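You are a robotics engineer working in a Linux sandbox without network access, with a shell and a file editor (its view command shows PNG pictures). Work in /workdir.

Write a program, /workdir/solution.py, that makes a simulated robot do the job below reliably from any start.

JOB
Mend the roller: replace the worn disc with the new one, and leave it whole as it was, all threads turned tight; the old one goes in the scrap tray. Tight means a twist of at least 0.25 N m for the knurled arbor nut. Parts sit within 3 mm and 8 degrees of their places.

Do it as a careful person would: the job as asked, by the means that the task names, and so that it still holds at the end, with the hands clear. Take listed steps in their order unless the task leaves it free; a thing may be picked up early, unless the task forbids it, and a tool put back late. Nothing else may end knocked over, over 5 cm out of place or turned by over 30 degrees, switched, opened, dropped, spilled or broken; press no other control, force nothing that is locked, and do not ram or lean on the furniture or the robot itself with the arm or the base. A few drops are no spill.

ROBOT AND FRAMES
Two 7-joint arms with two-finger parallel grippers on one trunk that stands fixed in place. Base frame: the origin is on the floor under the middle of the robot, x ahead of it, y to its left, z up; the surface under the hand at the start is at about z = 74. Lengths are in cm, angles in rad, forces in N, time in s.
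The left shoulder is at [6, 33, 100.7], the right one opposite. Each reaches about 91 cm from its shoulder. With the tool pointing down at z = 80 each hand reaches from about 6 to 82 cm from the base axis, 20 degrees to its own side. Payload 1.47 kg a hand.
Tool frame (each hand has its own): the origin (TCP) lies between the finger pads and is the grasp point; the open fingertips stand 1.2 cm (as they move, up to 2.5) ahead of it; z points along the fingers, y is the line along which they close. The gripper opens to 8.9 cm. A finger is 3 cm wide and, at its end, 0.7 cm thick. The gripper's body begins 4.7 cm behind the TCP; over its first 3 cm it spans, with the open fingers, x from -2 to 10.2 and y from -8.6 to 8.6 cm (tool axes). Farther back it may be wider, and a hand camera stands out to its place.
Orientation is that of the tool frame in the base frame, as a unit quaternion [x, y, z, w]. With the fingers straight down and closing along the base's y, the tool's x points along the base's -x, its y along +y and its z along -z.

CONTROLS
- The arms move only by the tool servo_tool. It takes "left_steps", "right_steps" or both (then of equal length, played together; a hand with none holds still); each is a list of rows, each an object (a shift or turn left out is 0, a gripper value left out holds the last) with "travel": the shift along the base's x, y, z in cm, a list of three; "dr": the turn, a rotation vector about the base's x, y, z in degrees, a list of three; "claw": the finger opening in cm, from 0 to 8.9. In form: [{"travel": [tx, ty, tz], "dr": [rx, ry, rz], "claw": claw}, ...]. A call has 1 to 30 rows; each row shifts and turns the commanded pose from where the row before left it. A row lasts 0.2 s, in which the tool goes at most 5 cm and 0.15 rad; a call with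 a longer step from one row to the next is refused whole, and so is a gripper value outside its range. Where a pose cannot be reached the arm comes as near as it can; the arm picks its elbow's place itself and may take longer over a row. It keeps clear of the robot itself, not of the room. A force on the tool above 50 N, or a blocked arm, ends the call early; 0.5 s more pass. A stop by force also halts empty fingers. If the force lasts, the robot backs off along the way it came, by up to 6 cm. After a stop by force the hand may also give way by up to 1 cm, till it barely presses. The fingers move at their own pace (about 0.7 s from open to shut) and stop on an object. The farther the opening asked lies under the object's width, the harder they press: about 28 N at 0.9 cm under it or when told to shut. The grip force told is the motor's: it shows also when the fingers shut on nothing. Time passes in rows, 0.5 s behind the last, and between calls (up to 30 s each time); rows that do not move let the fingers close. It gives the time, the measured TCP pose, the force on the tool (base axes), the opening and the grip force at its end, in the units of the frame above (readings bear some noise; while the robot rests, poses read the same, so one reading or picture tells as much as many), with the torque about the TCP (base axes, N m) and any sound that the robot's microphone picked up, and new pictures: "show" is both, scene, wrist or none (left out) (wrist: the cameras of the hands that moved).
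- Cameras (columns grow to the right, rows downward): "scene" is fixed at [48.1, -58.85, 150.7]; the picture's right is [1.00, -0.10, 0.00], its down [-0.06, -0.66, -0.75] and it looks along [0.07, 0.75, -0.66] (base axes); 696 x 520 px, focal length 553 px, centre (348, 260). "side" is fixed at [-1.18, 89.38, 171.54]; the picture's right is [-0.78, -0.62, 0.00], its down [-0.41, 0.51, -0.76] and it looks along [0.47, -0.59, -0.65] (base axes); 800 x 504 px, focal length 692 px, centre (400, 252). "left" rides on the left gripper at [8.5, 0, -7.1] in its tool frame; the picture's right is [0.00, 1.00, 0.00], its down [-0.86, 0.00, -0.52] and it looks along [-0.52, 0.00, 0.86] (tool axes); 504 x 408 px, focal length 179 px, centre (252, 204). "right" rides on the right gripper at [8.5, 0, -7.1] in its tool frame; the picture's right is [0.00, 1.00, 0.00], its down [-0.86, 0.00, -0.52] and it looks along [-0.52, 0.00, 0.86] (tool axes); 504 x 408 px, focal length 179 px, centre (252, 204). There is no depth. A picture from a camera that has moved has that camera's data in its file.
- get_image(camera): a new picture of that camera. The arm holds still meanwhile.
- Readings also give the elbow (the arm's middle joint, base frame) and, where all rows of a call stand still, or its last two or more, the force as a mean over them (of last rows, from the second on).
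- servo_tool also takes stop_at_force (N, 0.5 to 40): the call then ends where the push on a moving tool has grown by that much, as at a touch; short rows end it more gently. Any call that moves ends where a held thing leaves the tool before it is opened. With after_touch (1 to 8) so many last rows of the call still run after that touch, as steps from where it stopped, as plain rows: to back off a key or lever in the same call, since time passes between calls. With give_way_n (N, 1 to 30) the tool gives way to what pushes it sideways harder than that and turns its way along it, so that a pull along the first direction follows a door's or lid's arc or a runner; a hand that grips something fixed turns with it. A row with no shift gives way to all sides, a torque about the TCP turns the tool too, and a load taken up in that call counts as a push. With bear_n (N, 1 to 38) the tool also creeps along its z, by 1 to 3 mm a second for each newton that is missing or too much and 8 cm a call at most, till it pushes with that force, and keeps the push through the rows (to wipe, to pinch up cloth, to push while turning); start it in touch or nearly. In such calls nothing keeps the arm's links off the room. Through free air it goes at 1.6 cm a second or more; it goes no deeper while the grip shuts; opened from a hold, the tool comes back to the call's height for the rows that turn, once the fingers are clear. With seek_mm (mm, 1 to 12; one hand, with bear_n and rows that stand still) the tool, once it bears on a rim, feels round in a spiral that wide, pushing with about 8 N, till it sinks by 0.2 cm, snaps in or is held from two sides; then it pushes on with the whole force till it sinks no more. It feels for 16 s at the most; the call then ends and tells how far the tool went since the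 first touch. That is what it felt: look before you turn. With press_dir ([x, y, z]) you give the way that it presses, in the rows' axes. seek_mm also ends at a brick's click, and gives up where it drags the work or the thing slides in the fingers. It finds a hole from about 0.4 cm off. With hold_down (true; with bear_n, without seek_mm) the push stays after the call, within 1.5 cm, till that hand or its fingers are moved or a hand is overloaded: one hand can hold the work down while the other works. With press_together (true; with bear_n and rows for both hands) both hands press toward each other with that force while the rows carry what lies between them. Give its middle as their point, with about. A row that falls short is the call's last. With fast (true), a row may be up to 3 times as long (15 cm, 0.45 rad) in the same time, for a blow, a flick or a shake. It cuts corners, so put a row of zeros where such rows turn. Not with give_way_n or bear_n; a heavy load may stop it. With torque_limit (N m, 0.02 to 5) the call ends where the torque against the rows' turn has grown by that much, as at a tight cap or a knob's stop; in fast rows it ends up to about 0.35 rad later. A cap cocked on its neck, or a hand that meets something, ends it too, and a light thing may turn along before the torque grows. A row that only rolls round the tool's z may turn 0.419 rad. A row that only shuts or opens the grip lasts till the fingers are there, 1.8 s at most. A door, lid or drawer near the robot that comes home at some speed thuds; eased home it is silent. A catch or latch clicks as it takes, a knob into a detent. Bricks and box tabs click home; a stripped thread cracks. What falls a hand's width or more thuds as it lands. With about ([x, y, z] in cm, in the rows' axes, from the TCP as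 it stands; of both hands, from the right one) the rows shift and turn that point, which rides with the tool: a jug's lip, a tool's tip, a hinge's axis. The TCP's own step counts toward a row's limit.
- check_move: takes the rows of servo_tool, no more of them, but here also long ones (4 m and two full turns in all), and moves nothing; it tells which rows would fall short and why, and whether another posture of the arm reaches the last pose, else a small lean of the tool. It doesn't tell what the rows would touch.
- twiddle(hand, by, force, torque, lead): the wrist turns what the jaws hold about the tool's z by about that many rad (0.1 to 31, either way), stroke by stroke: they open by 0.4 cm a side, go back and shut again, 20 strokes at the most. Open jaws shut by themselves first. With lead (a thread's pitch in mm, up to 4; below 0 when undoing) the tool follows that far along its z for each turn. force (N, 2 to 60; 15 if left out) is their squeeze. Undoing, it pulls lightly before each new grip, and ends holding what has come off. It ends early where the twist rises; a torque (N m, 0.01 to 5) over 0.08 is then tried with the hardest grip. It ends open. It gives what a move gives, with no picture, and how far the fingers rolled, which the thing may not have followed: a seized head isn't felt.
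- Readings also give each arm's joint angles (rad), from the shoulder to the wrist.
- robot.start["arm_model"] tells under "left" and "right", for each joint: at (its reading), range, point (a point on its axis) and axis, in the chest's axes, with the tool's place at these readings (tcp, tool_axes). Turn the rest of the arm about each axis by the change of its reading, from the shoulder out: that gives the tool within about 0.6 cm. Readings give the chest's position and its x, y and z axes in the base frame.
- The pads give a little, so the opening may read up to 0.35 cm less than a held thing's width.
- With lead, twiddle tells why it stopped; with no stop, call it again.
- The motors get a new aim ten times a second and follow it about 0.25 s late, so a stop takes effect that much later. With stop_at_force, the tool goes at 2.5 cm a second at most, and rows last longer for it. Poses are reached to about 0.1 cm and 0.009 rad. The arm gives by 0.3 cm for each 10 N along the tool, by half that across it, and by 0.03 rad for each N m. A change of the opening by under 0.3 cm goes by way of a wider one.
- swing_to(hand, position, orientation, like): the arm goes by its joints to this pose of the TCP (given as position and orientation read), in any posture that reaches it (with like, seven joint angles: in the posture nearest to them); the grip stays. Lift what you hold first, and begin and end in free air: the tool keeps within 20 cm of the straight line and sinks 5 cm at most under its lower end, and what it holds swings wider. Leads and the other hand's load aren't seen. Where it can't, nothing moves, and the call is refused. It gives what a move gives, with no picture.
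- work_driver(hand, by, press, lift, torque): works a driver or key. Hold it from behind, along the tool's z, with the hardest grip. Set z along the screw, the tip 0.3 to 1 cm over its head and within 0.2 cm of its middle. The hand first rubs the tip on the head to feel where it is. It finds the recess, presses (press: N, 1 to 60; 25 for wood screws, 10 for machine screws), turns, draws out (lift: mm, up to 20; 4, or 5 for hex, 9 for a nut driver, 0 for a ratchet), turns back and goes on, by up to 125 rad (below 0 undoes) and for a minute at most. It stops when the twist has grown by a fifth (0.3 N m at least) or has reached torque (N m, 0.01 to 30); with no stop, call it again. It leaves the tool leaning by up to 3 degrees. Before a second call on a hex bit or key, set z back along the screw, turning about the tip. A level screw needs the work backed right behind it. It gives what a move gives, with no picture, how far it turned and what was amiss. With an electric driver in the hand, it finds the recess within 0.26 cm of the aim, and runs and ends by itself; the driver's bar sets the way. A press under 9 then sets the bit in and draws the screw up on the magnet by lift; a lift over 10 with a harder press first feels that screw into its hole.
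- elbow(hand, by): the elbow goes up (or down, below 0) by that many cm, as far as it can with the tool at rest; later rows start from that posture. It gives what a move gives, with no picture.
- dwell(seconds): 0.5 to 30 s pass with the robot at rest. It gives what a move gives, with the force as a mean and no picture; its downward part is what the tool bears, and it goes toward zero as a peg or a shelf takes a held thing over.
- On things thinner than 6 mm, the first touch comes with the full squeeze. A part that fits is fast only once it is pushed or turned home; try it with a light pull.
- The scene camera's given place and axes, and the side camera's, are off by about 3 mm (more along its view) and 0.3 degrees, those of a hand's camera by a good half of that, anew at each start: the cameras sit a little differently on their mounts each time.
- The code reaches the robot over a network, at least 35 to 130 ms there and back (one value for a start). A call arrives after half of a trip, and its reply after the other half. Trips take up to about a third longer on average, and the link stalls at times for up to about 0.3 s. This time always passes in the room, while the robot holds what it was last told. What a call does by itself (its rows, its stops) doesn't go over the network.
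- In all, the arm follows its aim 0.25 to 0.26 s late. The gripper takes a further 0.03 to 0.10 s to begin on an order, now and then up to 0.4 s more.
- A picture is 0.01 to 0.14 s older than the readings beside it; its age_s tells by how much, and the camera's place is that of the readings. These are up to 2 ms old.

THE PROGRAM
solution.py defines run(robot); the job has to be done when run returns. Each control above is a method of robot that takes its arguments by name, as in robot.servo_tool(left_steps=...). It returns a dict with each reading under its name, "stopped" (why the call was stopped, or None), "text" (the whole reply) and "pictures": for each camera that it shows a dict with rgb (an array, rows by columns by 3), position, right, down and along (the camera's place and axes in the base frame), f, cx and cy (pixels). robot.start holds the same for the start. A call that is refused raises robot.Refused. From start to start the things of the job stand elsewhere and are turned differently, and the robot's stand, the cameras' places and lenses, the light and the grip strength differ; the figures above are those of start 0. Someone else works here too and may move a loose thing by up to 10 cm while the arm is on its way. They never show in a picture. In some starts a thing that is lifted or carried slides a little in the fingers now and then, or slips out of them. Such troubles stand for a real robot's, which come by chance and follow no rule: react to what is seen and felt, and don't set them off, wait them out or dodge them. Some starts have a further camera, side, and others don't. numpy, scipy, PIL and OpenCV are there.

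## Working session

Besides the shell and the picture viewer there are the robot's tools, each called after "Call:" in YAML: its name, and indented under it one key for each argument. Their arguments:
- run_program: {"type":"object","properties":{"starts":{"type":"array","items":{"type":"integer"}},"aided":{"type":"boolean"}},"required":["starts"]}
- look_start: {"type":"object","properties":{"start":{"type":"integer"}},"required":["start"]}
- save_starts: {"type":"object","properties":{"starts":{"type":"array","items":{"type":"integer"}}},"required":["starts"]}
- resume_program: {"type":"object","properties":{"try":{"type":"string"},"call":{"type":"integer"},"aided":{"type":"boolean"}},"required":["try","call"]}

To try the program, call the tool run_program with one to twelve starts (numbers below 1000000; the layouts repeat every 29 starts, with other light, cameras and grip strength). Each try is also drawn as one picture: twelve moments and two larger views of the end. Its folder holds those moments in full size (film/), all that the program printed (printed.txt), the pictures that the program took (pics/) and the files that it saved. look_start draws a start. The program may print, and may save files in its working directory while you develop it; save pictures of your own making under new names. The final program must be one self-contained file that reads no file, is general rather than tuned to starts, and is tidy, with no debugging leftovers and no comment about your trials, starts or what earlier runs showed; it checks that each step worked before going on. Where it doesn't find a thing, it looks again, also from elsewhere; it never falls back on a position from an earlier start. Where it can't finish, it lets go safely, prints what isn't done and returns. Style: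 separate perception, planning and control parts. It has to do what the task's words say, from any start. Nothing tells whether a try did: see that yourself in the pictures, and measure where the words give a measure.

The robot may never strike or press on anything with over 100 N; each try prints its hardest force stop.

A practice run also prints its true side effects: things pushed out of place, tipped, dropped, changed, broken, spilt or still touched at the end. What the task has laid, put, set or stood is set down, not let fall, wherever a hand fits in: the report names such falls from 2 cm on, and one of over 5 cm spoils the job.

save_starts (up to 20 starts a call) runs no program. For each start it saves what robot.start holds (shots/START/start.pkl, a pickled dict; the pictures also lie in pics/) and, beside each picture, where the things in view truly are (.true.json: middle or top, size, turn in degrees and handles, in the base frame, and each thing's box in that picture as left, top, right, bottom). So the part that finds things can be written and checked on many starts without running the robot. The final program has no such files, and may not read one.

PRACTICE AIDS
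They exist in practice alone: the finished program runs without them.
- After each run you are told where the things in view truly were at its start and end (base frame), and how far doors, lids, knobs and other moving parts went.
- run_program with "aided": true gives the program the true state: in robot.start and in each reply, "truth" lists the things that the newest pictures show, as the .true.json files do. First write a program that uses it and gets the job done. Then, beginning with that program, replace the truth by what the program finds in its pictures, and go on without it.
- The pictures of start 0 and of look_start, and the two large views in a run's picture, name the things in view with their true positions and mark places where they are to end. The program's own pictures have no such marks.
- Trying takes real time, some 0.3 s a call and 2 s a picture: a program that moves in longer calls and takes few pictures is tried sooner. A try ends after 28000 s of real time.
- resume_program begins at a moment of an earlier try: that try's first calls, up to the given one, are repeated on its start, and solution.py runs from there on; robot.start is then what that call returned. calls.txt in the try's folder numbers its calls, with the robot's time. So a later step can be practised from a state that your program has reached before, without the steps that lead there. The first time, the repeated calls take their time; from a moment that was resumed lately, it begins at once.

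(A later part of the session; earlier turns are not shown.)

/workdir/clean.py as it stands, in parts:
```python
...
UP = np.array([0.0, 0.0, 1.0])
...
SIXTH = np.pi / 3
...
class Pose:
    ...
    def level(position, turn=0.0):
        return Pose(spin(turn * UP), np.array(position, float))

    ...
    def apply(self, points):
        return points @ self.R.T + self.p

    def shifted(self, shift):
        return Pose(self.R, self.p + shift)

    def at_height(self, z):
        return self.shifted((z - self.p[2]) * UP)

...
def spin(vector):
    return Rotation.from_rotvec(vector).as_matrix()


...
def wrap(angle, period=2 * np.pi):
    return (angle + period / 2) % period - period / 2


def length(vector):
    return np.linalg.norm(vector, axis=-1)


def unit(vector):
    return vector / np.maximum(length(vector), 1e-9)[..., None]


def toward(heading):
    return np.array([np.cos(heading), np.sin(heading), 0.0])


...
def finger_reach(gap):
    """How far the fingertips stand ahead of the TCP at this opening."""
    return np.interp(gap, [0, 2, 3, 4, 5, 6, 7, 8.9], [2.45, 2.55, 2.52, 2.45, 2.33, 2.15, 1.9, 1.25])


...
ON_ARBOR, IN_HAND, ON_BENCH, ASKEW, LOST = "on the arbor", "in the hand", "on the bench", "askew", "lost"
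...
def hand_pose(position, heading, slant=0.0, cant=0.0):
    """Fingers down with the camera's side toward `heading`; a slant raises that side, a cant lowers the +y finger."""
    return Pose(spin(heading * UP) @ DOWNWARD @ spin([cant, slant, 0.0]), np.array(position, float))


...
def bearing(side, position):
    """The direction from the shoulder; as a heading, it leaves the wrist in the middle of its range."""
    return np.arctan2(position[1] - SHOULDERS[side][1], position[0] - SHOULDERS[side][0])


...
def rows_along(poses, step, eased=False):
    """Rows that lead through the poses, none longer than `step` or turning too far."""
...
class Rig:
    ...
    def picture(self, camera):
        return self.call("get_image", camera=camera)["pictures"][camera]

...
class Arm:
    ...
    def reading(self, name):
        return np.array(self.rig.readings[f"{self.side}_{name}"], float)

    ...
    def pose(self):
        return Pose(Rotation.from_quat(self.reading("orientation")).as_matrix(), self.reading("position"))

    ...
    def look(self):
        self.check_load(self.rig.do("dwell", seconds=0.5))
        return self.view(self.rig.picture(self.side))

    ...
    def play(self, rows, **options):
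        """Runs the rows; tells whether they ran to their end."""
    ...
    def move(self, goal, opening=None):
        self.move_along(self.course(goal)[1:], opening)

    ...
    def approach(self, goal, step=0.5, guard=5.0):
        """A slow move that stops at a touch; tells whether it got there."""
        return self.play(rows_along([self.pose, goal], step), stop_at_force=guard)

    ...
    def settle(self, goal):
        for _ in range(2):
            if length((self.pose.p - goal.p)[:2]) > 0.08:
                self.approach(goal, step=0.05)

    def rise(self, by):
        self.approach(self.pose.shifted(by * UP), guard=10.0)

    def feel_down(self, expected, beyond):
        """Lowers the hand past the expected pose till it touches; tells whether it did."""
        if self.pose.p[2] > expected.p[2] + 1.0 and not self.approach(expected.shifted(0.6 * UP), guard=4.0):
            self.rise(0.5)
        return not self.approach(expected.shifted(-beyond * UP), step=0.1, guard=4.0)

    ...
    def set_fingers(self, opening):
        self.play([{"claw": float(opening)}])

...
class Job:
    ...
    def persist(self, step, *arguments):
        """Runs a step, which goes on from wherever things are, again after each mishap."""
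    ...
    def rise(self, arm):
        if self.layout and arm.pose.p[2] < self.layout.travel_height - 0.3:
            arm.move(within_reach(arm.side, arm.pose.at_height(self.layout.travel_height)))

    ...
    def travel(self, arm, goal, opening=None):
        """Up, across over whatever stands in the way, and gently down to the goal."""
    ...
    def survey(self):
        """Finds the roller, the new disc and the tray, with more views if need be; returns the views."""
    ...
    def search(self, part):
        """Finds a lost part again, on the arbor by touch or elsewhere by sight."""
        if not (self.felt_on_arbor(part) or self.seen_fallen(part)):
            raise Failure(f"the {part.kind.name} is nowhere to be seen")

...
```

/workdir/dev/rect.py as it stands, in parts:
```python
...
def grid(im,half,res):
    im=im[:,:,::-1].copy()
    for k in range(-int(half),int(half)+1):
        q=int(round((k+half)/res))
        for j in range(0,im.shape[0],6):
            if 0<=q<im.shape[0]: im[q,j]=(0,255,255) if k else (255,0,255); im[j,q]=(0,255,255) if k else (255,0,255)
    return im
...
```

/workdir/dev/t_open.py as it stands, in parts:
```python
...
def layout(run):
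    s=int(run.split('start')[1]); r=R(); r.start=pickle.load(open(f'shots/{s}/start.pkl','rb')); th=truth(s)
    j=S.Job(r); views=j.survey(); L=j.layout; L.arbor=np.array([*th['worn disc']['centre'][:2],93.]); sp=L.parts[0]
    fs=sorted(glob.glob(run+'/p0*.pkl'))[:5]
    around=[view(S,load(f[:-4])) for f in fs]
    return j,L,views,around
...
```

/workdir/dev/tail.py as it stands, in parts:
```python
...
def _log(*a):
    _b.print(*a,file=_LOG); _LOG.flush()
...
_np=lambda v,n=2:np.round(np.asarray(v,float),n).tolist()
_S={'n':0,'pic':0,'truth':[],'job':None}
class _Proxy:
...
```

```bash
cd /workdir && cat src/e_job.py
```

```text
# --------------------------------------------------------------------------------- the job

TIGHT = 0.5             # N m, twice what is asked
SURE = 1.5              # the support at which a close sighting needs no second opinion
FEELER_GAP = 2.8        # the fingertips pass the hexagon and land on a part's face


class Job:
    def __init__(self, robot):
        self.rig = Rig(robot)
        self.arms = {side: Arm(self.rig, side) for side in SHOULDERS}
        self.layout = self.worker = None
        self.attempt = 0
        self.undone = ["the worn disc is not in the tray", "the new disc is not fitted"]

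    def run(self):
        views = self.persist(self.survey)
        self.persist(self.measure_arbor, views)
        spare, = self.layout.parts
        self.undone.append("the roller is not whole and tight")
        waiting, worn = self.take_apart()
        self.persist(self.scrap, worn)
        self.undone.pop(0)
        spare.seat = worn.seat
        worn.seat = None
        self.persist(self.put_on, spare)
        self.undone.pop(0)
        for part in reversed(waiting):
            self.persist(self.put_on, part)
        self.undone.pop(0)

    def persist(self, step, *arguments):
        """Runs a step, which goes on from wherever things are, again after each mishap."""
        for self.attempt in range(10):
            try:
                return step(*arguments)
            except Mishap as mishap:
                print(f"Trying again: {mishap}.")
        raise Failure(f"the step '{step.__name__.replace('_', ' ')}' failed again and again")

    def leave(self):
        """Sets down what a hand still holds and takes both hands clear."""
        for arm in self.arms.values():
            if arm.load:
                self.persist(self.unload, arm)
        for arm in self.arms.values():
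            self.persist(self.rest, arm)

    # Moving about

    def rise(self, arm):
        if self.layout and arm.pose.p[2] < self.layout.travel_height - 0.3:
            arm.move(within_reach(arm.side, arm.pose.at_height(self.layout.travel_height)))

    def rest(self, arm):
        if length(arm.pose.p - rest_pose(arm.side).p) > 2.0:
            self.rise(arm)
            arm.move(rest_pose(arm.side))

    def make_way(self, arm):
        for other in self.arms.values():
            if other is not arm:
                self.rest(other)

    def travel(self, arm, goal, opening=None):
        """Up, across over whatever stands in the way, and gently down to the goal."""
        self.make_way(arm)
        if arm.hindered:
            if arm.pose.p[2] < rest_pose(arm.side).p[2] - 5.0:
                self.rest(arm)
            arm.unwind(rest_pose(arm.side))
        course = self.layout.low_course(arm.side, arm.course(goal), arm.hull(opening))
        if course[0].p[2] > arm.pose.p[2] + 0.3:
            arm.move(course[0])
        arm.move_along(course[1:], opening)
        if goal.p[2] < course[-1].p[2] - 0.1:
            arm.lower_to(within_reach(arm.side, goal))

    def hover_over(self, arm, hand, opening=None):
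        self.travel(arm, hand.at_height(max(self.layout.bench + HOVER, hand.p[2] + 2.5)), opening)

    def go_to_arbor(self, z, opening):
        """Brings the empty working hand onto the arbor's axis, at this height."""
        arm, goal = self.worker, self.layout.arbor_hand(z)
        if length(arm.pose.p[:2] - goal.p[:2]) > 0.5:
            self.travel(arm, goal.at_height(self.layout.travel_height), opening)
        if z > arm.pose.p[2]:
            arm.rise(z - arm.pose.p[2])
        if abs(wrap(goal.turn - arm.pose.turn)) > 0.1:
            arm.move(goal.at_height(arm.pose.p[2]))
        if abs(arm.gap - opening) > 0.3:
            arm.set_fingers(opening)
        if length(arm.pose.p - goal.p) > 0.2:
            arm.lower_to(goal)

    # Finding things

    def survey(self):
        """Finds the roller, the new disc and the tray, with more views if need be; returns the views."""
        pictures = self.rig.robot.start["pictures"]
        views = self.rig.fixed_views(pictures) + [arm.view(pictures[side]) for side, arm in self.arms.items()]
        grid, vantages = BenchMap(BENCH_Z), survey_poses()
        while True:
            roller, tray = find_roller(grid, views), find_tray(grid, views)
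            spare = None if roller is None else find_spare(grid, views, roller)
            if spare is not None and tray is not None:
                break
            side, pose = next(vantages, (None, None))
            if side is None:
                raise Failure("the roller, the new disc and the tray are not all to be seen")
            for arm in self.arms.values():
                self.rest(arm)
            self.arms[side].move(pose)
            views += [self.arms[side].look()] + self.rig.fixed_views()
        spare = Part(DISC, Pose.level([*spare, BENCH_Z + DISC.height]), ON_BENCH)
        self.layout = Layout(np.array([*roller, BENCH_Z + ARBOR_HEIGHT]), tray, [spare])
        self.layout.map_bench(views)
        self.worker = self.arms[self.layout.nearest_side(roller)]
        return views

    def measure_arbor(self, views):
        """Feels the nut's height, then views the nut from all round to learn its place and the camera's."""
        arm, layout = self.worker, self.layout
        self.travel(arm, layout.arbor_hand(layout.travel_height, (0.0, 1.4, -1.4)[self.attempt % 3]), OPEN)
        seen = find_part(arm.look(), NUT, Pose.level(layout.arbor), 4.5, height_sd=0.6)
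        if seen is None:
            raise Mishap("the nut is not to be seen")
        layout.arbor = seen.pose.p
        top = self.feel_top(layout.arbor[2] + 0.5, 2.0)
        if top is None:
            raise Mishap("the nut is not to be felt")
        layout.arbor = np.append(layout.arbor[:2], top)
        self.go_to_arbor(top + 3.0, OPEN)
        around = []
        for pose in layout.calibration_poses(self.attempt):
            arm.move(pose)
            around.append(arm.look())
        found = calibrate(around, layout.arbor)
        if found is None:
            raise Mishap("the views of the nut do not agree")
        arm.eye, layout.arbor = found
        layout.note_axis(Pose.level(layout.arbor))
        layout.map_bench(views + around)

    def feel_top(self, expected, beyond):
        """The height of the uppermost face on the arbor, by touch; None if it is lower than `beyond` allows."""
        arm, reach = self.worker, finger_reach(FEELER_GAP)
        start = max(expected + reach + 0.8, min(arm.pose.p[2], self.layout.travel_height))
        if length(arm.pose.p[:2] - self.layout.arbor[:2]) > 0.5:
            start = self.layout.travel_height
        self.go_to_arbor(start, FEELER_GAP)
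        if not arm.feel_down(self.layout.arbor_hand(expected + reach), beyond):
            return None
        top = arm.pose.p[2] - reach
        arm.rise(0.6)
        return top

    def sight(self, view, part, reach):
        """Looks for a part that lies flat on the bench or in the tray, and notes its pose; tells whether it is seen."""
        layout = self.layout
        for floor in (layout.bench, layout.tray.p[2]):
            plane = Pose.level([*part.place, floor + part.kind.height])
            seen = find_part(view, part.kind, plane, reach, allowed=layout.grid.test(layout.unclaimed(part)))
            if seen and (floor > layout.bench) == layout.over_tray(seen.pose.p[:2]):
                part.pose, part.where = seen.pose, ON_BENCH
                return True
        return False

    def search(self, part):
        """Finds a lost part again, on the arbor by touch or elsewhere by sight."""
        if not (self.felt_on_arbor(part) or self.seen_fallen(part)):
            raise Failure(f"the {part.kind.name} is nowhere to be seen")

    def seen_fallen(self, part):
        """Looks round from above, and closely at what may be the part; the longer it takes, the less must show."""
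        inspected, best = [], Sighting(part.pose, -np.inf)
        for count, (side, vantage) in enumerate(self.layout.vantages(part)):
            with suppress(Mishap):
                leads = self.look_round(self.arms[side], vantage, part)
                while leads and best.support < SURE and len(inspected) < 3 + 2 * count:
                    xy = leads.pop(0)
                    if all(length(xy - other) > 2.0 for other in inspected):
                        inspected.append(xy)
                        best = max([best] + self.inspect(part, xy), key=lambda seen: seen.support)
                        if best.support > 0.0:
                            leads.insert(0, part.kind.middle(best.pose)[:2])
            if best.support > max(SURE - 0.4 * count, 0.6):
                break
        if best.support > 0.0:
            self.layout.note_fallen(part, best.pose)
        return best.support > 0.0

    def look_round(self, arm, vantage, part):
        layout = self.layout
        self.travel(arm, vantage, OPEN)
        possible = layout.unclaimed(part) & (layout.open_map > 0.5)
        return layout.leads(part, spot_fallen(layout.grid, arm.look(), part.kind, possible, layout.nooks))

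    def inspect(self, part, xy):
        """Sightings of the part in close views of this place from three sides."""
        layout, views = self.layout, []
        arm = self.arms[layout.side_for(xy)]
        for pose in layout.close_poses(arm.side, xy, part.kind):
            self.travel(arm, pose, OPEN)
            views.append(arm.look())
        allowed = layout.grid.test(layout.unclaimed(part))
        found = find_fallen(views, part.kind, np.append(xy, layout.bench), 3.0, allowed)
        return [Sighting(seen.pose, layout.credence(part, seen)) for seen in found]

    def felt_on_arbor(self, part):
        self.rise(self.worker)
        top = None if part.seat is None else self.feel_top(part.seat, 0.55)
        if top is not None:
            part.pose, part.where = Pose.level([*self.layout.arbor[:2], top]), ON_ARBOR
        return top is not None

    # Taking apart

    def take_apart(self):
        """Clears the arbor down to the worn disc; returns the parts that wait on the bench, and that disc."""
        waiting, top = [], self.layout.arbor[2]
        for kind in (NUT, FLANGE, DISC, SPACER, DISC):
            part = Part(kind, Pose.level([*self.layout.arbor[:2], top]), ON_ARBOR, seat=top)
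            self.layout.parts.append(part)
            if kind is DISC and self.persist(self.is_worn, part):
                part.kind = WORN
                return waiting, part
            self.persist(self.set_aside, part)
            waiting.append(part)
            top -= kind.height
        raise Failure("no worn disc is within reach of the fingers")

    def is_worn(self, part):
        self.go_to_arbor(part.seat + 4.5, part.kind.opening)
        return has_red_hub(self.worker.look(), part.pose)

    def set_aside(self, part):
        self.lay_out(part)
        if part.where == ON_ARBOR:
            self.take_off(part)
            self.lay_out(part)

    def grip_on_arbor(self, part):
        height = grip_height(part.kind, part.pose.p[2])
        self.go_to_arbor(height, part.kind.opening)
        self.worker.settle(self.layout.arbor_hand(height))
        self.worker.take_upright(part)

    def take_off(self, part):
        """Draws the uppermost part off the arbor, and learns from it how the arbor stands."""
        arm, layout, kind = self.worker, self.layout, part.kind
        if kind is NUT:
            self.unscrew(part)
        else:
            self.grip_on_arbor(part)
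        gripped, nominal = arm.pose, arm.grip
        if not arm.slide(layout.arbor[2] + 0.4 + kind.height - (gripped @ nominal).p[2]):
            arm.slide(gripped.p[2] - arm.pose.p[2])
            arm.release(LOST)
            raise Mishap(f"the {kind.name} sticks on the arbor")
        view = arm.look()
        firm = find_part(view, kind, view.tool @ nominal, 0.6, coloured=False)
        if firm and length(firm.pose.p - (view.tool @ nominal).p) < 0.2:
            arm.grip = view.tool.inverse() @ firm.pose
        held = find_held(view, kind, arm.grip)
        if held is None:
            return
        if kind.hexagonal and part.is_seated and (view.tool @ held).tilt < 0.05:
            layout.hexagon_turns.append((gripped @ held).turn)
            if length(held.p - nominal.p) < 0.2:
                layout.note_axis(gripped @ held)
        arm.grip = held

    def unscrew(self, nut):
        """Turns the nut out till a light pull lifts it; ends holding it."""
        arm = self.worker
        for _ in range(5):
            thread_left = nut.seat + THREAD_START - nut.pose.p[2]
            if thread_left < 0.2:
                self.grip_on_arbor(nut)
                if arm.approach(arm.pose.shifted(0.6 * UP), step=0.1, guard=8.0):
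                    return
                arm.release(ON_ARBOR)
            self.go_to_arbor(grip_height(NUT, nut.pose.p[2] + 0.1), NUT.opening)
            grip = arm.pose.inverse() @ nut.pose
            arm.twiddle(max(thread_left, 0.0) + 0.25, torque=1.5)
            if arm.gap < 2 * NUT.radius + 0.3:
                nut.pose = arm.pose @ grip
                arm.take_upright(nut)
                return
            self.feel_nut(nut)
        raise Failure("the nut does not come off")

    def feel_nut(self, nut):
        tips = self.worker.pose.p[2] - finger_reach(2 * NUT.radius)
        top = self.feel_top(tips + NUT.grip_depth, 1.3)
        if top is None:
            nut.where = LOST
            raise Mishap("the nut is not on the stud")
        nut.pose = nut.pose.at_height(top)

    # On the bench

    def lay_out(self, part):
        """Goes on till a part that is off the arbor lies upright on the bench, with room to take it."""
        for _ in range(15):
            if part.where == LOST:
                self.search(part)
            elif part.where == ASKEW:
                self.regrasp(part)
            elif part.where == IN_HAND:
                self.unload(next(arm for arm in self.arms.values() if arm.load is part))
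            else:
                return
        raise Mishap(f"the {part.kind.name} does not come to lie upright")

    def regrasp(self, part):
        """Takes up a part that lies askew or in a tight place so that it can be righted, or else nudges it."""
        layout = self.layout
        arms = sorted(self.arms.values(), key=lambda arm: arm.side != layout.side_for(part.place))
        for planner, arm in product((layout.regrasps, layout.nudges), arms):
            self.make_way(arm)
            plan = arm.first_feasible(planner(arm.side, part, self.attempt)[:30])
            if plan:
                try:
                    self.hover_over(arm, plan.path[0], plan.opening)
                finally:
                    part.where = LOST
                arm.follow(plan.path)
                if plan.grip:
                    arm.take(part, plan.grip)
                arm.approach(arm.pose.shifted(-2.5 * arm.pose.R[:, 2]), guard=10.0)
                return
        part.where = LOST
        part.missed.append(part.place)
        raise Mishap(f"no hand gets at the {part.kind.name}")

    def pick(self, arm, part):
        """Takes a part from the bench, and looks at it again at each stage of the way down."""
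        kind = part.kind
        _, plan = self.layout.upright_grasp(arm.side, part, self.attempt)
        hand, = plan.path
        self.hover_over(arm, hand, plan.opening)
        for above, tolerance in ((kind.grip_depth + 1.0, 2.0), (0.0, 0.8), (None, 0.5)):
            expected, view, part.where = part.pose.p, arm.look(), LOST
            if not (self.sight(view, part, 2.5) or self.sight(view, part, 13.0)):
                raise Mishap(f"the {kind.name} is not where it was")
            if length(part.pose.p - expected) > tolerance:
                raise Mishap(f"the {kind.name} has been moved")
            hand = Pose(hand.R, np.append(part.place, grip_height(kind, part.pose.p[2])))
            if above is not None:
                part.where = LOST
                arm.lower_to(hand.shifted(above * UP))
        arm.settle(hand)
        arm.take_upright(part)
        view = arm.look()
        seen = find_part(view, kind, Pose.level(part.pose.p), 1.0, coloured=False)
        if seen:
            arm.grip = view.tool.inverse() @ seen.pose

    def put_down(self, arm, spot):
        """Sets the held part on a level floor, and lets go only once that bears it."""
        part, layout = arm.load, self.layout
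        plans = layout.set_downs(arm.side, part, arm.grip, spot)
        touch, *withdrawal = (arm.first_feasible(plans[:8]) or plans[0]).path
        leeway = 2.0 if withdrawal else 0.9
        self.hover_over(arm, touch)
        if not arm.feel_down(touch, leeway):
            raise Mishap(f"nothing bears the {part.kind.name}")
        if arm.pose.p[2] > touch.p[2] + leeway:
            layout.blocked.append(spot[:2])
            raise Mishap(f"something is in the way under the {part.kind.name}")
        arm.release(LOST)
        if part.pose.tilt < 0.1:
            part.pose, part.where = Pose.level([*part.place, spot[2] + part.kind.height], part.pose.turn), ON_BENCH
        arm.follow(withdrawal)
        arm.rise(part.kind.grip_depth + 0.7)

    def unload(self, arm, taker=None):
        """Sets the held part down nearby, where the arm that is to take it next reaches it too."""
        sides = (arm.side, (taker or self.worker).side)
        self.put_down(arm, self.layout.free_spot(sides, arm.load, arm.pose.p[:2]))

    def fetch(self, arm, part):
        """Brings a loose part into this hand, by way of the other hand and the bench if need be."""
        other, = [other for other in self.arms.values() if other is not arm]
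        if part.where == ON_BENCH and not self.layout.reaches(arm.side, part.place):
            if not self.layout.reaches(other.side, part.place):
                part.where = LOST
                raise Mishap(f"the {part.kind.name} lies out of reach")
            self.pick(other, part)
        if other.load is part:
            self.unload(other, arm)
        if arm.load is not part:
            self.pick(arm, part)

    def look_at_tray(self, arm):
        view = replace(arm.look(), load_radius=arm.load.kind.extent + 0.4 if arm.load else 0.0)
        grid = self.layout.grid
        tray = find_tray(grid, [view]) or find_tray(grid, [view] + self.rig.fixed_views())
        if tray is None:
            raise Mishap("the tray is not to be seen")
        self.layout.tray = tray
        return view

    def scrap(self, worn):
        layout = self.layout
        if worn.where == LOST:
            self.search(worn)
        if worn.where == ASKEW and layout.in_tray(worn):
            return
        self.lay_out(worn)
        if worn.where == ON_ARBOR:
            self.take_off(worn)
        arm = self.worker
        if layout.tray_spot(arm.side) is None:
            arm = self.arms[layout.nearest_side(layout.tray.p)]
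        self.fetch(arm, worn)
        for height in (HOVER + 7.0, HOVER):
            over, = layout.set_downs(arm.side, worn, arm.grip, layout.tray.p)[0].path
            self.travel(arm, over.at_height(layout.bench + height))
            self.look_at_tray(arm)
        spot = layout.tray_spot(arm.side)
        if spot is None:
            raise Mishap("the tray is out of this hand's reach")
        self.put_down(arm, spot)
        arm.move(within_reach(arm.side, arm.pose.at_height(layout.bench + HOVER + 3.0)), OPEN)
        if not self.sight(self.look_at_tray(arm), worn, 4.0):
            self.search(worn)
        if not layout.in_tray(worn):
            raise Mishap("the worn disc is not seen in the tray")

    # Putting together

    def put_on(self, part):
        """Fits a part; one that is found on the arbor after a mishap is drawn off and fitted anew."""
        self.lay_out(part)
        if part.where == ON_ARBOR:
            self.take_off(part)
        else:
            self.fetch(self.worker, part)
        self.thread_on(part)
        if not part.is_seated:
            raise Mishap(f"the {part.kind.name} is not down on its seat")
        if part.kind is NUT:
            self.tighten(part)

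    def thread_on(self, part):
        """Leads the held part over the stud and down the arbor, lets go, and feels how high it stands."""
        arm, layout, kind = self.worker, self.layout, part.kind
        rest = part.seat + (0.0 if kind.hexagonal else THREAD_START)
        over_stud = layout.arbor[2] + kind.height + 0.5
        self.travel(arm, layout.threading_hand(kind, arm.grip, over_stud + 2.0, 0.0))
        for twist, shift in ((0.0, 0.0), (0.0, 0.0), (0.035, 0.0), (-0.035, 0.0), (0.0, 0.15), (0.0, -0.15)):
            self.check_grip(arm)
            if self.enter(part, rest, twist, shift):
                break
            arm.slide(over_stud - arm.load_pose.p[2])
        else:
            raise Mishap(f"the {kind.name} does not go onto the arbor")
        arm.approach(arm.pose.shifted((rest - 0.5 - arm.load_pose.p[2]) * UP), step=0.1, guard=6.0)
        arm.release(LOST)
        top = self.feel_top(max(part.pose.p[2], rest), max(part.pose.p[2] - rest, 0.0) + 0.55)
        if top is None:
            raise Mishap(f"the {kind.name} is not felt on the arbor")
        part.pose, part.where = Pose.level([*layout.arbor[:2], top]), ON_ARBOR

    @staticmethod
    def check_grip(arm):
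        held = find_held(arm.look(), arm.load.kind, arm.grip)
        if held is None or (arm.pose @ held).tilt > 0.2 or held.p[2] > finger_reach(arm.gap) - 0.3:
            raise Mishap(f"the {arm.load.kind.name} does not sit well in the fingers")
        arm.grip = held

    def enter(self, part, rest, twist, shift):
        """Lowers the held part onto the arbor to just over the height `rest`; tells whether it got there."""
        arm, layout, kind = self.worker, self.layout, part.kind
        mouth = layout.arbor[2] + kind.height - (STUD_LENGTH if kind.hexagonal else 0.0)

        def hand(top):
            return layout.threading_hand(kind, arm.grip, top, twist) @ Pose.level([shift, 0.0, 0.0])

        if not arm.approach(hand(mouth + 1.0), step=0.3, guard=4.0):
            return False
        if not arm.approach(hand(mouth + 0.2), step=0.1, guard=4.0):
            return False
        if arm.slide(max(mouth - 1.2, rest + 0.2) - arm.load_pose.p[2], step=0.08):
            arm.slide(min(rest + 0.4 - arm.load_pose.p[2], 0.0))
        return arm.load_pose.p[2] < rest + 0.55

    def tighten(self, nut):
        arm = self.worker
        for _ in range(4):
            self.go_to_arbor(grip_height(NUT, nut.pose.p[2] + 0.25), NUT.opening)
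            tight = arm.twiddle(nut.seat - 0.35 - nut.pose.p[2], torque=TIGHT)
            self.feel_nut(nut)
            if tight and nut.pose.p[2] < nut.seat + 0.15:
                return
            if tight:
                self.take_off(nut)
                raise Mishap("the nut bound before it was down")
        raise Failure("the nut does not get tight")


def run(robot):
    job = Job(robot)
    try:
        job.run()
    except Failure as failure:
        print(f"Stopped: {failure}. Not done: {'; '.join(job.undone)}.")
    try:
        job.leave()
    except Failure as failure:
        print(f"The hands could not be cleared: {failure}.")
    if not job.undone:
        print("The roller is mended and tight, and the worn disc is in the tray.")
```

```bash
cd /workdir && cat dev/tail.py && sed -n 190,228p src/c_planning.py && grep "##\|==" runs/034_start87/printed.txt | head; ls runs/034_start87; tail -5 runs/034_start87/printed.txt | cut -c1-300
```

```text
# ---- dev hooks
import pickle as _pk, builtins as _b, traceback as _tb, time as _time
_LOG=open('log.txt','a')
def _log(*a):
    _b.print(*a,file=_LOG); _LOG.flush()
def print(*a):
    _b.print(*a); _log('PRINT',*a)
_np=lambda v,n=2:np.round(np.asarray(v,float),n).tolist()
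_S={'n':0,'pic':0,'truth':[],'job':None}
class _Proxy:
    def __init__(s,r): s.r=r; s.start=r.start; s.Refused=r.Refused
    def __getattr__(s,name):
        f=getattr(s.r,name)
        def call(**k):
            _S['n']+=1
            try: r=f(**k)
            except Exception as e:
                _log('#%d'%_S['n'],name,'EXC',repr(e)[:300]); raise
            if name=='check_move':
                _log('#%d'%_S['n'],'check',r['text'][:260].replace('\n',' ')); return r
            if 'truth' in r: _S['truth']=r['truth']
            if name=='get_image':
                _S['pic']=_S['n']
                j=_S['job']; cam=k['camera']; p=dict(r['pictures'][cam])
                p['rgb']=cv2.imencode('.png',np.asarray(p['rgb']))[1]
                d={'picture':p,'cam':cam,'truth':r.get('truth'),'balance':j.rig.balances[cam]}
                if cam in j.arms:
                    a=j.arms[cam]; d.update(tool=(a.pose.R,a.pose.p),eye=(a.eye.R,a.eye.p),gap=a.gap,load=a.load and a.load.kind.name)
                _pk.dump(d,open('p%03d.pkl'%_S['n'],'wb'))
                _log('#%d'%_S['n'],'image',cam)
                return r
            if name=='dwell': h=_S.get('h','left')
            else: h=k.get('hand') or ('left' if 'left_steps' in k else 'right'); _S['h']=h
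            rows=k.get(h+'_steps',[])
            what=name if not rows else '%dr %s%s'%(len(rows),_np(np.sum([q.get('travel',[0,0,0]) for q in rows],0)),' claw %.1f'%rows[0]['claw'] if 'claw' in rows[0] else '')
            if name=='twiddle': what+=' %.1f'%k['by']
            R=Rotation.from_quat(r[h+'_orientation']).as_matrix()
            ex=[x for x in r['text'].split('\n') if x and not x.startswith(('t:','left_','right_','chest','left joints allow','right joints allow','stopped in','stopped:','truth'))]
            _log('#%d t%.0f %s %s g%s -> p%s h%.1f lean%s F%s gap%.2f q7 %.1f %s %s'%(_S['n'],r['t'],h[0],what,k.get('stop_at_force','-'),r[h+'_position'],np.degrees(np.arctan2(R[1,0],R[0,0])),_np(np.degrees(R[:2,2]),1),r[h+'_force'],r[h+'_finger_gap'],r[h+'_joint angles'][6],('STOP '+r['stopped'][:75]) if r['stopped'] else '',' | '.join(ex)[:200]))
            return r
        return call
_NAMES={'nut':'knurled arbor nut','flange':'roller flange'}
def _true(kind,p):
    o=[t for t in (_S['truth'] or []) if t['name']==_NAMES.get(kind.name,kind.name) and 'centre' in t]
    if not o: return ''
    t=min(o,key=lambda t:length(np.array(t['centre'])+[0,0,kind.height/2]-p))
    return ' TRUE %s yaw %.0f tilt %s'%(_np(np.array(t['centre'])+[0,0,kind.height/2]),np.degrees(wrap(np.radians(t['yaw']+90),SIXTH)),t['tilt'])
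def _truec(kind,xy):
    o=[t for t in (_S['truth'] or []) if t['name']==_NAMES.get(kind.name,kind.name) and 'centre' in t]
    if not o: return ''
    t=min(o,key=lambda t:length(np.array(t['centre'][:2])-xy))
    return ' TRUE %s tilt %s'%(t['centre'],t['tilt'])
def _pose(q): return '%s turn %.1f tilt %s'%(_np(q.p),np.degrees(wrap(q.turn,SIXTH)),_np(np.degrees(q.R[:2,2]),1))
_fp=find_part
def find_part(view,kind,plane,reach,*a,**k):
    s=_fp(view,kind,plane,reach,*a,**k)
    _log('     find',kind.name,'r%.1f'%reach,a,{q:v for q,v in k.items() if q!='allowed'},'->',(_pose(s.pose)+' sup %.2f'%s.support) if s else 'NONE',_true(kind,(s.pose if s else plane).p))
    return s
_fh=find_held
def find_held(view,kind,grip):
    g=_fh(view,kind,grip)
    _log('     held',_np(grip.p),'->',g and (_np(g.p),_pose(view.tool@g)))
    return g
_ft=find_tray
def find_tray(grid,views):
    t=_ft(grid,views); _log('     tray',len(views),t and (_np(t.p),round(np.degrees(t.turn))),[(q['top'],q['yaw']%90) for q in (_S['truth'] or []) if q['name']=='scrap']); return t
def _wrap(cls,name):
    f=getattr(cls,name)
    def g(self,*a,**k):
        _log('>>',name,*[getattr(getattr(x,'kind',None),'name',None) or getattr(x,'side',None) or (_np(x) if isinstance(x,(float,np.ndarray)) else '') for x in a])
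        r=f(self,*a,**k)
        if name=='look_round': _log('     leads',_np(r,1),_true(a[2].kind,a[2].pose.p))
        if name=='inspect': _log('     seen',[(_np(a[0].kind.middle(q.pose)),round(np.degrees(q.pose.tilt)),round(q.support,2)) for q in sorted(r,key=lambda q:-q.support)[:3]],_truec(a[0].kind,a[1]))
        if name=='search': _log('     found',a[0].where,_np(a[0].kind.middle(a[0].pose)),round(np.degrees(a[0].pose.tilt)),_truec(a[0].kind,a[0].place))
        if name=='regrasp': _log('     grip',[(_np(q.load.kind.middle(q.grip)),_np(np.degrees(levelling(q.grip)),0)) for q in self.arms.values() if q.load])
        if name=='measure_arbor': _log('     plate',round(np.degrees(self.layout.plate.turn),1))
        if name=='feel_top': _log('     top',r and round(r,2))
        if name in('take_off','measure_arbor','survey'): _log('     arbor',_np(self.layout.arbor,3),_np(self.layout.axis_places,3),_np(np.degrees(wrap(np.array(self.layout.hexagon_turns),SIXTH)),1),'eye',_np(self.worker.eye.p,3))
        return r
    g.__name__=name
    setattr(cls,name,g)
for _n in 'survey measure_arbor feel_top search take_off unscrew pick put_down scrap put_on thread_on tighten leave regrasp look_round inspect'.split(): _wrap(Job,_n)
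_init=Job.__init__
def _i(self,robot): _S['job']=self; _init(self,robot)
Job.__init__=_i
_run=run
def run(robot):
    t0=_time.time(); _S['truth']=robot.start.get('truth')
    try: _run(_Proxy(robot))
    except Exception:
        _log(_tb.format_exc()); raise
    finally: _log('real s',round(_time.time()-t0))


@dataclass(eq=False)
class Part:
    kind: Kind
    pose: Pose          # where it was last seen or put
    where: str
    seat: float = None  # the height of its top face in the whole roller
    missed: list = field(default_factory=list)      # places at which the fingers have found nothing

    @property
    def place(self):
        return self.kind.middle(self.pose)[:2]

    @property
    def is_seated(self):
        return self.pose.p[2] < self.seat + (THREAD_START + 0.4 if self.kind is NUT else 0.25)


@dataclass(frozen=True)
class Block:
    """An upright obstacle: a rectangle round the pose of its top, widened by a radius."""
    top: Pose
    radius: float
    half_sides: tuple = (0.0, 0.0)

    def beside(self, points):
        """How far the points lie outside it, seen from above."""
        outside = np.abs((points[..., :2] - self.top.p[:2]) @ self.top.R[:2, :2]) - self.half_sides
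        return length(np.maximum(outside, 0.0)) + np.minimum(outside.max(axis=-1), 0.0) - self.radius

    def room(self, points):
        return np.maximum(self.beside(points), points[:, 2] - self.top.p[2]).min()


@dataclass
class Layout:
    """What is known of the work place, and where the hands may go in it."""
    arbor: np.ndarray           # the stud's end
calls.txt
film
film.png
log.txt
p001.pkl
p007.pkl
p010.pkl
p013.pkl
p016.pkl
p022.pkl
p023.pkl
pics
printed.txt
solution.py
```

```bash
cd /workdir && cut -c1-220 runs/034_start87/log.txt | tail -32; grep "##\|==" runs/033_start87/log.txt | cut -c1-200 | head -30
```

```text
#8 t22 l 7r [0.37, -0.04, -3.29] g5.0 -> p[51.1, 36.16, 79.63] h4.2 lean[0.1, 0.0] F[-0.3, 1.1, 0.0] gap6.00 q7 -0.2  
#9 t23 l dwell g- -> p[51.08, 36.15, 79.66] h4.2 lean[0.2, 0.0] F[1.0, 0.1, 0.2] gap6.00 q7 -0.2  
#10 image left
     find disc r2.5 () {} -> [51.11, 36.21, 76.16] turn 27.5 tilt [-0.5, -0.1] sup 0.64  TRUE [50.7, 36.3, 76.2] yaw 27 tilt 0
#11 t24 l 4r [0.03, 0.07, -1.85] g5.0 -> p[51.1, 36.23, 77.73] h4.2 lean[0.1, 0.0] F[-0.5, -0.3, 0.7] gap6.00 q7 -0.2  
#12 t25 l dwell g- -> p[51.12, 36.24, 77.76] h4.2 lean[0.2, 0.0] F[0.0, -0.1, 0.7] gap6.00 q7 -0.2  
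#13 image left
     find disc r2.5 () {} -> [51.16, 36.19, 76.16] turn 26.9 tilt [-0.5, -0.1] sup 0.61  TRUE [50.7, 36.3, 76.2] yaw 27 tilt 0
#14 t27 l 1r [0.0, 0.0, 0.0] claw 2.6 g- -> p[51.12, 36.24, 77.76] h4.2 lean[0.2, 0.0] F[0.1, -0.8, -0.2] gap3.96 q7 -0.2  
#15 t28 l dwell g- -> p[51.12, 36.24, 77.76] h4.2 lean[0.2, 0.0] F[0.1, 0.7, 0.2] gap3.96 q7 -0.2  
#16 image left
     find disc r1.0 () {'coloured': False} -> [51.16, 36.13, 76.16] turn 26.7 tilt [-0.6, -0.1] sup 0.70  TRUE [50.7, 36.2, 76.2] yaw 27 tilt 0
#17 t29 l 3r [0.0, 0.0, 5.2] g- -> p[51.11, 36.25, 83.03] h4.2 lean[0.1, 0.0] F[-0.7, 0.2, -1.7] gap3.96 q7 -0.1  
#18 t33 l 16r [-3.11, 9.75, 15.93] g- -> p[48.06, 45.98, 98.9] h-80.0 lean[0.1, 0.2] F[0.2, -0.3, -2.4] gap3.96 q7 -1.6  
#19 t37 l 15r [-0.06, 0.02, -7.9] g- -> p[48.03, 46.01, 90.97] h100.1 lean[9.0, -51.3] F[0.4, 1.5, -2.4] gap3.96 q7 -2.7  
#20 t38 l 1r [0.0, 0.0, 0.0] claw 8.9 g- -> p[48.03, 46.0, 90.98] h100.3 lean[9.1, -51.3] F[0.7, 0.3, 0.2] gap8.88 q7 -2.7  heard: thud
#21 t42 l 15r [0.03, -0.02, 7.92] g- -> p[48.09, 46.03, 98.97] h-79.6 lean[0.3, 0.2] F[-0.2, -0.2, -0.5] gap8.88 q7 -1.6  
#22 image scene
   ## dropped ([48.5, 42.8, 79.0], 90, [73.1, 84.9]) tcp [48.09, 46.03, 98.97] gap 8.88
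#23 image scene
Traceback (most recent call last):
  File "solution.py", line 2138, in run
    try: _exp(_Proxy(robot))
         ~~~~^^^^^^^^^^^^^^^
  File "solution.py", line 2130, in _exp
    ring(job,A,0.8,0.45,0.0,-0.8)
    ~~~~^^^^^^^^^^^^^^^^^^^^^^^^^
  File "solution.py", line 2112, in ring
    t=invert(job,job.layout.parts[0],A,SPOT); assert t and t["tilt"]>170
                                                     ^^^^^^^^^^^^^^^^^^^
AssertionError

   ## dropped ([46.5, 52.1, 75.1], 180, [74.0, 76.2]) tcp [47.87, 45.98, 99.0] gap 8.9
== scoop ((6.2, 0.6), (3.9, 0.6), (3.5, 1.4), (2.9, 2.6), (2.0, 4.2), (0.9, 5.8), (-0.5, 6.9), (-1.3, 6.5)) 90 -1 3.2 45 [46.5, 52.1, 75.1]
   ## (6.2, 0.6) r0.00 ([46.5, 52.1, 75.1], 180, [74.0, 76.2]) tcp [39.63, 52.13, 77.48] gap 3.13
   ## (3.9, 0.6) r0.00 ([46.7, 52.0, 75.1], 180, [74.0, 76.2]) tcp [41.92, 52.12, 77.38] gap 3.13
   ## (3.5, 1.4) r0.00 ([47.2, 51.9, 75.3], 173, [73.4, 77.3]) tcp [42.43, 52.02, 78.35] gap 3.13
   ## (2.9, 2.6) r0.00 ([47.7, 52.0, 75.6], 164, [72.8, 78.4]) tcp [43.03, 52.23, 79.4] gap 3.13
   ## (2.0, 4.2) r0.00 ([48.3, 51.9, 76.2], 152, [72.3, 80.0]) tcp [43.73, 52.08, 81.15] gap 3.13
   ## (0.9, 5.8) r0.00 ([47.9, 51.9, 75.1], 180, [74.0, 76.2]) tcp [44.95, 52.12, 82.71] gap 3.13
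   ## (-0.5, 6.9) r0.00 ([47.9, 51.9, 75.1], 180, [74.0, 76.2]) tcp [46.36, 52.12, 83.74] gap 3.13
   ## (-1.3, 6.5) r0.00 ([47.9, 51.9, 75.1], 180, [74.0, 76.2]) tcp [47.12, 52.03, 83.43] gap 3.13
   ## shut ([47.9, 51.9, 75.1], 180, [74.0, 76.2]) tcp [47.12, 52.04, 83.44] gap 0.01
   ## back ([47.9, 51.9, 75.1], 180, [74.0, 76.2]) tcp [45.31, 52.13, 85.11] gap 0.01
== scoop ((6.2, 0.2), (3.9, 0.2), (3.5, 1.2), (2.9, 2.4), (2.0, 4.1), (1.0, 5.7)) -90 1 3.2 45 [47.9, 51.9, 75.1]
   ## (6.2, 0.2) r0.36 ([47.9, 51.9, 75.1], 180, [74.0, 76.2]) tcp [41.16, 51.95, 77.35] gap 3.19
   ## (3.9, 0.2) r0.36 ([48.1, 51.9, 75.1], 180, [74.0, 76.2]) tcp [43.36, 51.91, 77.38] gap 3.19
   ## (3.5, 1.2) r0.36 ([48.6, 52.0, 75.4], 172, [73.5, 77.2]) tcp [43.75, 51.94, 78.44] gap 3.19
   ## (2.9, 2.4) r0.36 ([49.0, 52.0, 75.6], 163, [72.8, 78.5]) tcp [44.37, 51.97, 79.57] gap 3.19
   ## (2.0, 4.1) r0.36 ([49.8, 51.9, 76.2], 152, [72.3, 80.1]) tcp [45.2, 51.88, 81.27] gap 3.19
   ## (1.0, 5.7) r0.36 ([49.6, 51.9, 75.1], 180, [74.0, 76.2]) tcp [46.31, 51.84, 82.99] gap 3.19
   ## shut ([49.6, 51.9, 75.1], 180, [74.0, 76.2]) tcp [46.34, 51.78, 82.96] gap 0.0
   ## back ([49.6, 51.9, 75.1], 180, [74.0, 76.2]) tcp [44.59, 51.85, 84.72] gap 0.0
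== scoop ((6.2, 0.6), (3.9, 0.6), (3.5, 1.4), (2.9, 2.6), (2.0, 4.2), (0.9, 5.8), (-0.5, 6.9), (-1.3, 6.5)) 90 -1 3.2 45 [49.6, 51.9, 75.1]
   ## (6.2, 0.6) r0.00 ([49.6, 51.9, 75.1], 180, [74.0, 76.2]) tcp [42.7, 52.0, 77.45] gap 3.19
   ## (3.9, 0.6) r0.00 ([49.9, 51.9, 75.1], 180, [74.0, 76.2]) tcp [45.14, 51.8, 77.45] gap 3.19
   ## (3.5, 1.4) r0.00 ([50.3, 51.9, 75.3], 174, [73.6, 77.0]) tcp [45.41, 51.86, 78.27] gap 3.19
   ## (2.9, 2.6) r0.00 ([50.8, 51.9, 75.6], 165, [72.9, 78.3]) tcp [45.97, 51.89, 79.44] gap 3.19
   ## (2.0, 4.2) r0.00 ([51.5, 52.0, 76.1], 153, [72.3, 79.9]) tcp [47.01, 51.93, 80.97] gap 3.19
   ## (0.9, 5.8) r0.00 ([51.9, 52.0, 75.1], 180, [74.0, 76.2]) tcp [47.96, 51.91, 82.78] gap 3.19
   ## (-0.5, 6.9) r0.00 ([51.9, 52.0, 75.1], 180, [74.0, 76.2]) tcp [49.44, 51.92, 83.65] gap 3.19
   ## (-1.3, 6.5) r0.00 ([51.9, 52.0, 75.1], 180, [74.0, 76.2]) tcp [50.31, 51.91, 83.4] gap 3.19
```

```bash
cd /workdir && cat > exp/flip4.py <<'EOF'

def disc(job):
    for cam in ('scene','left','right'):
        job.rig.picture(cam)
        o=[t for t in _S['truth'] if t['name']=='disc' and length(np.array(t['centre'][:2])-job.layout.arbor[:2])>2]
        if o: return o[0]
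def show(job, name, A):
    t=disc(job)
    _log('   ##', name, t and (t['centre'], t['tilt']), 'tcp',_np(A.pose.p),'gap',A.gap, 'F',_np(A.reading('force')))
    return t
SPOT=np.array([48.,48.,74.])
def invert(job,part,A,spot):
    lay=job.layout
    for k in range(6):
        t=disc(job)
        if t['tilt']>170: return t
        try:
            if t['tilt']>10:
                part.pose=Pose.level(np.array(t['centre'])+[0,0,1.1]); part.where=LOST
                job.search(part)
                if part.pose.tilt>1.2:   # push it over, hub first
                    way=unit(part.pose.R[:,2]*[1,1,0]); top=np.append(part.place,lay.bench+8+2.45)
                    h=bearing(A.side,top)
                    job.travel(A,hand_pose(top-4*way+3*UP,h),0.); A.approach(hand_pose(top-4*way,h)); A.approach(hand_pose(top+3*way,h)); A.rise(4.)
                    continue
            part.pose=Pose.level(np.array(t['centre'])+[0,0,1.1]); part.where=ON_BENCH
            job.persist(job.pick, A, part)
            az=bearing(A.side,spot)-1.7
            job.travel(A, hand_pose([*spot[:2],99],az))
        except Mishap as e:
            _log('   ## mishap',e); continue
        A.load=None; part.where=LOST
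        top=A.pose; R=spin(2.2*np.cross(-UP,toward(az)))@top.R
        A.play(rows_along([top,Pose(R,np.array([*spot[:2],93.]))],3.0)); A.set_fingers(8.9)
        A.play(rows_along([A.pose,top],3.0)); show(job,'dropped',A)
def setup(robot):
    job = Job(robot); job.survey(); lay = job.layout
    lay.open_map=np.full(lay.grid.xy.shape[:2],20.)
    lay.arbor[2]=92.96
    return job,lay,lay.parts[0],job.worker
def about(pose,point,vec):
    R=spin(vec); return Pose(R@pose.R,point+R@(pose.p-point))
def chord(job,A,slant,heading,side,back,off=2.45,lay_over=False):
    """side=+1: disc on the camera's side of the fingers"""
    t=invert(job,job.layout.parts[0],A,SPOT); assert t and t["tilt"]>170
    bench=job.layout.bench
    c=np.array([*t['centre'][:2],bench]); h=toward(heading)*side
    _log('== chord slant',slant,'heading',round(np.degrees(heading)),'side',side,t['centre'])
    hand=hand_pose(np.zeros(3),heading,slant)
    blade=hand.apply(np.array([[x,0,z] for x in np.linspace(-1.5,1.5,31) for z in np.linspace(-2,finger_reach(8.9),40)]))
    blade[:,2]+=0.25-blade[:,2].min(); lift=0.25-hand.apply(np.array([[x,0,finger_reach(8.9)] for x in (-1.5,1.5)]))[:,2].min()
    lead=(blade[(blade[:,2]>1.0)&(blade[:,2]<2.2)]@h).max()
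    H=lambda o:hand.shifted(c+lift*UP-(o+lead)*h)
    A.move(A.pose.at_height(max(A.pose.p[2],88))); A.move(H(off+1.5).shifted(5*UP),8.9)
    A.approach(H(off+1.5)); A.approach(H(off-0.4),step=0.15,guard=6.); A.look(); show(job,'in',A)
    A.set_fingers(7.5); show(job,'shut',A); A.rise(10.); A.look(); t=show(job,'up',A)
    if t['centre'][2]>77:
        up=A.pose; goal=hand_pose(up.p,heading,back)
        A.move(goal); A.look(); t=show(job,'turned',A)
        A.move(goal.shifted(np.append(SPOT[:2]-goal.p[:2],0))); t=show(job,'carried',A)
        if lay_over:
            A.feel_down(A.pose.at_height(bench+9),4.); show(job,'touch',A)
        else:
            A.move(Pose(up.R,A.pose.p)); show(job,'turned back',A)
            A.feel_down(A.pose.at_height(bench+9),9-lift); show(job,'touch',A)
    A.set_fingers(8.9); show(job,'open',A); A.approach(A.pose.shifted(-3*A.pose.R[:,2])); A.rise(5.); show(job,'end',A)
def ring(job,A,slant,depth,heading0,back):
    t=invert(job,job.layout.parts[0],A,SPOT); assert t and t["tilt"]>170
    c=np.array([*t['centre'][:2],job.layout.bench+2.2])
    heading=heading0+wrap(np.radians(t['yaw']+90)-heading0,SIXTH)
    _log('== ring',slant,depth,round(np.degrees(heading)),t['centre'],t['yaw'])
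    corner=np.array([-1.5,3.0,finger_reach(4.0)])
    def H(p,s):
        h=hand_pose(p,heading,s); return h.shifted(-h.R@corner)
    A.move(A.pose.at_height(max(A.pose.p[2],88))); A.move(H(c+5*UP,slant),5.4)
    A.approach(H(c+0.5*UP,slant)); A.settle(H(c+0.5*UP,slant)); ok=A.approach(H(c-depth*UP,slant),step=0.1,guard=4.)
    _log('   ## down',ok,_np(A.pose.apply(corner)-c)); A.look(); show(job,'in',A)
    A.set_fingers(2.6); show(job,'shut',A); A.rise(8.); A.look(); show(job,'up',A)
    if A.gap>3.5:
        A.move(H(np.append(SPOT[:2],c[2]+9),slant)); show(job,'carried',A)
        A.move(H(np.append(SPOT[:2],c[2]+9),back)); A.look(); show(job,'turned',A)
        A.move(H(np.append(SPOT[:2],c[2]+9),slant)); show(job,'turned back',A)
        A.feel_down(H(np.append(SPOT[:2],c[2]-depth),slant),1.0); A.set_fingers(5.4); A.rise(4.)
def attempt(f,*a,**k):
    try: f(*a,**k)
    except Mishap as e: _log('   ## MISHAP',e)
def _exp(robot):
    job,lay,part,A=setup(robot)
    attempt(chord,job,A,0.0,0.3,1,-0.9)
    attempt(chord,job,A,0.9,0.3,1,-0.9)
    attempt(chord,job,A,0.5,0.3,1,-0.9)
    attempt(ring,job,A,0.8,0.45,0.0,-0.8)
    attempt(ring,job,A,0.8,0.6,0.0,-0.8)
    attempt(chord,job,A,-0.5,0.3,-1,1.2)
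def run(robot):
    _S['truth']=robot.start.get('truth')
    try: _exp(_Proxy(robot))
    except Exception: _log(_tb.format_exc())
EOF
cat clean.py dev/tail.py exp/flip4.py > solution.py
```

```text
(no output)
```

Call:
run_program:
  starts: [87]
  aided: true

```text
start 87: the program ran to its end; ended at 278 s after 191 calls; force stops 0; side effects: br disc is still touched; br disc was dropped, not set down; picture: runs/035_start87/film.png
truly, at the start (base frame, cm): disc middle [61.5, 13.0, 79.3], turned -90.0 degrees; disc middle [61.5, 13.0, 82.5], turned -90.0 degrees; disc middle [50.7, 36.3, 75.1], turned 177.0 degrees; disc middle [61.5, 13.0, 88.9], turned -90.0 degrees; roller flange middle [61.5, 13.0, 90.5], turned -90.0 degrees; knurled arbor nut middle [61.5, 13.0, 92.0], turned -90.0 degrees; worn disc middle [61.5, 13.0, 85.7], turned -90.0 degrees; scrap top [57.7, -12.0, 74.4], turned -86.0 degrees
truly, at the end (base frame, cm): disc middle [61.5, 13.0, 79.3], turned -90.0 degrees; disc middle [61.5, 13.0, 82.5], turned -90.0 degrees; disc middle [46.9, 47.6, 83.0], turned -163.0 degrees; disc middle [61.5, 13.0, 88.9], turned -90.0 degrees; roller flange middle [61.5, 13.0, 90.5], turned -90.0 degrees; knurled arbor nut middle [61.5, 13.0, 92.0], turned -90.0 degrees; worn disc middle [61.5, 13.0, 85.7], turned -90.0 degrees; scrap top [57.7, -12.0, 74.4], turned -86.0 degrees
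```

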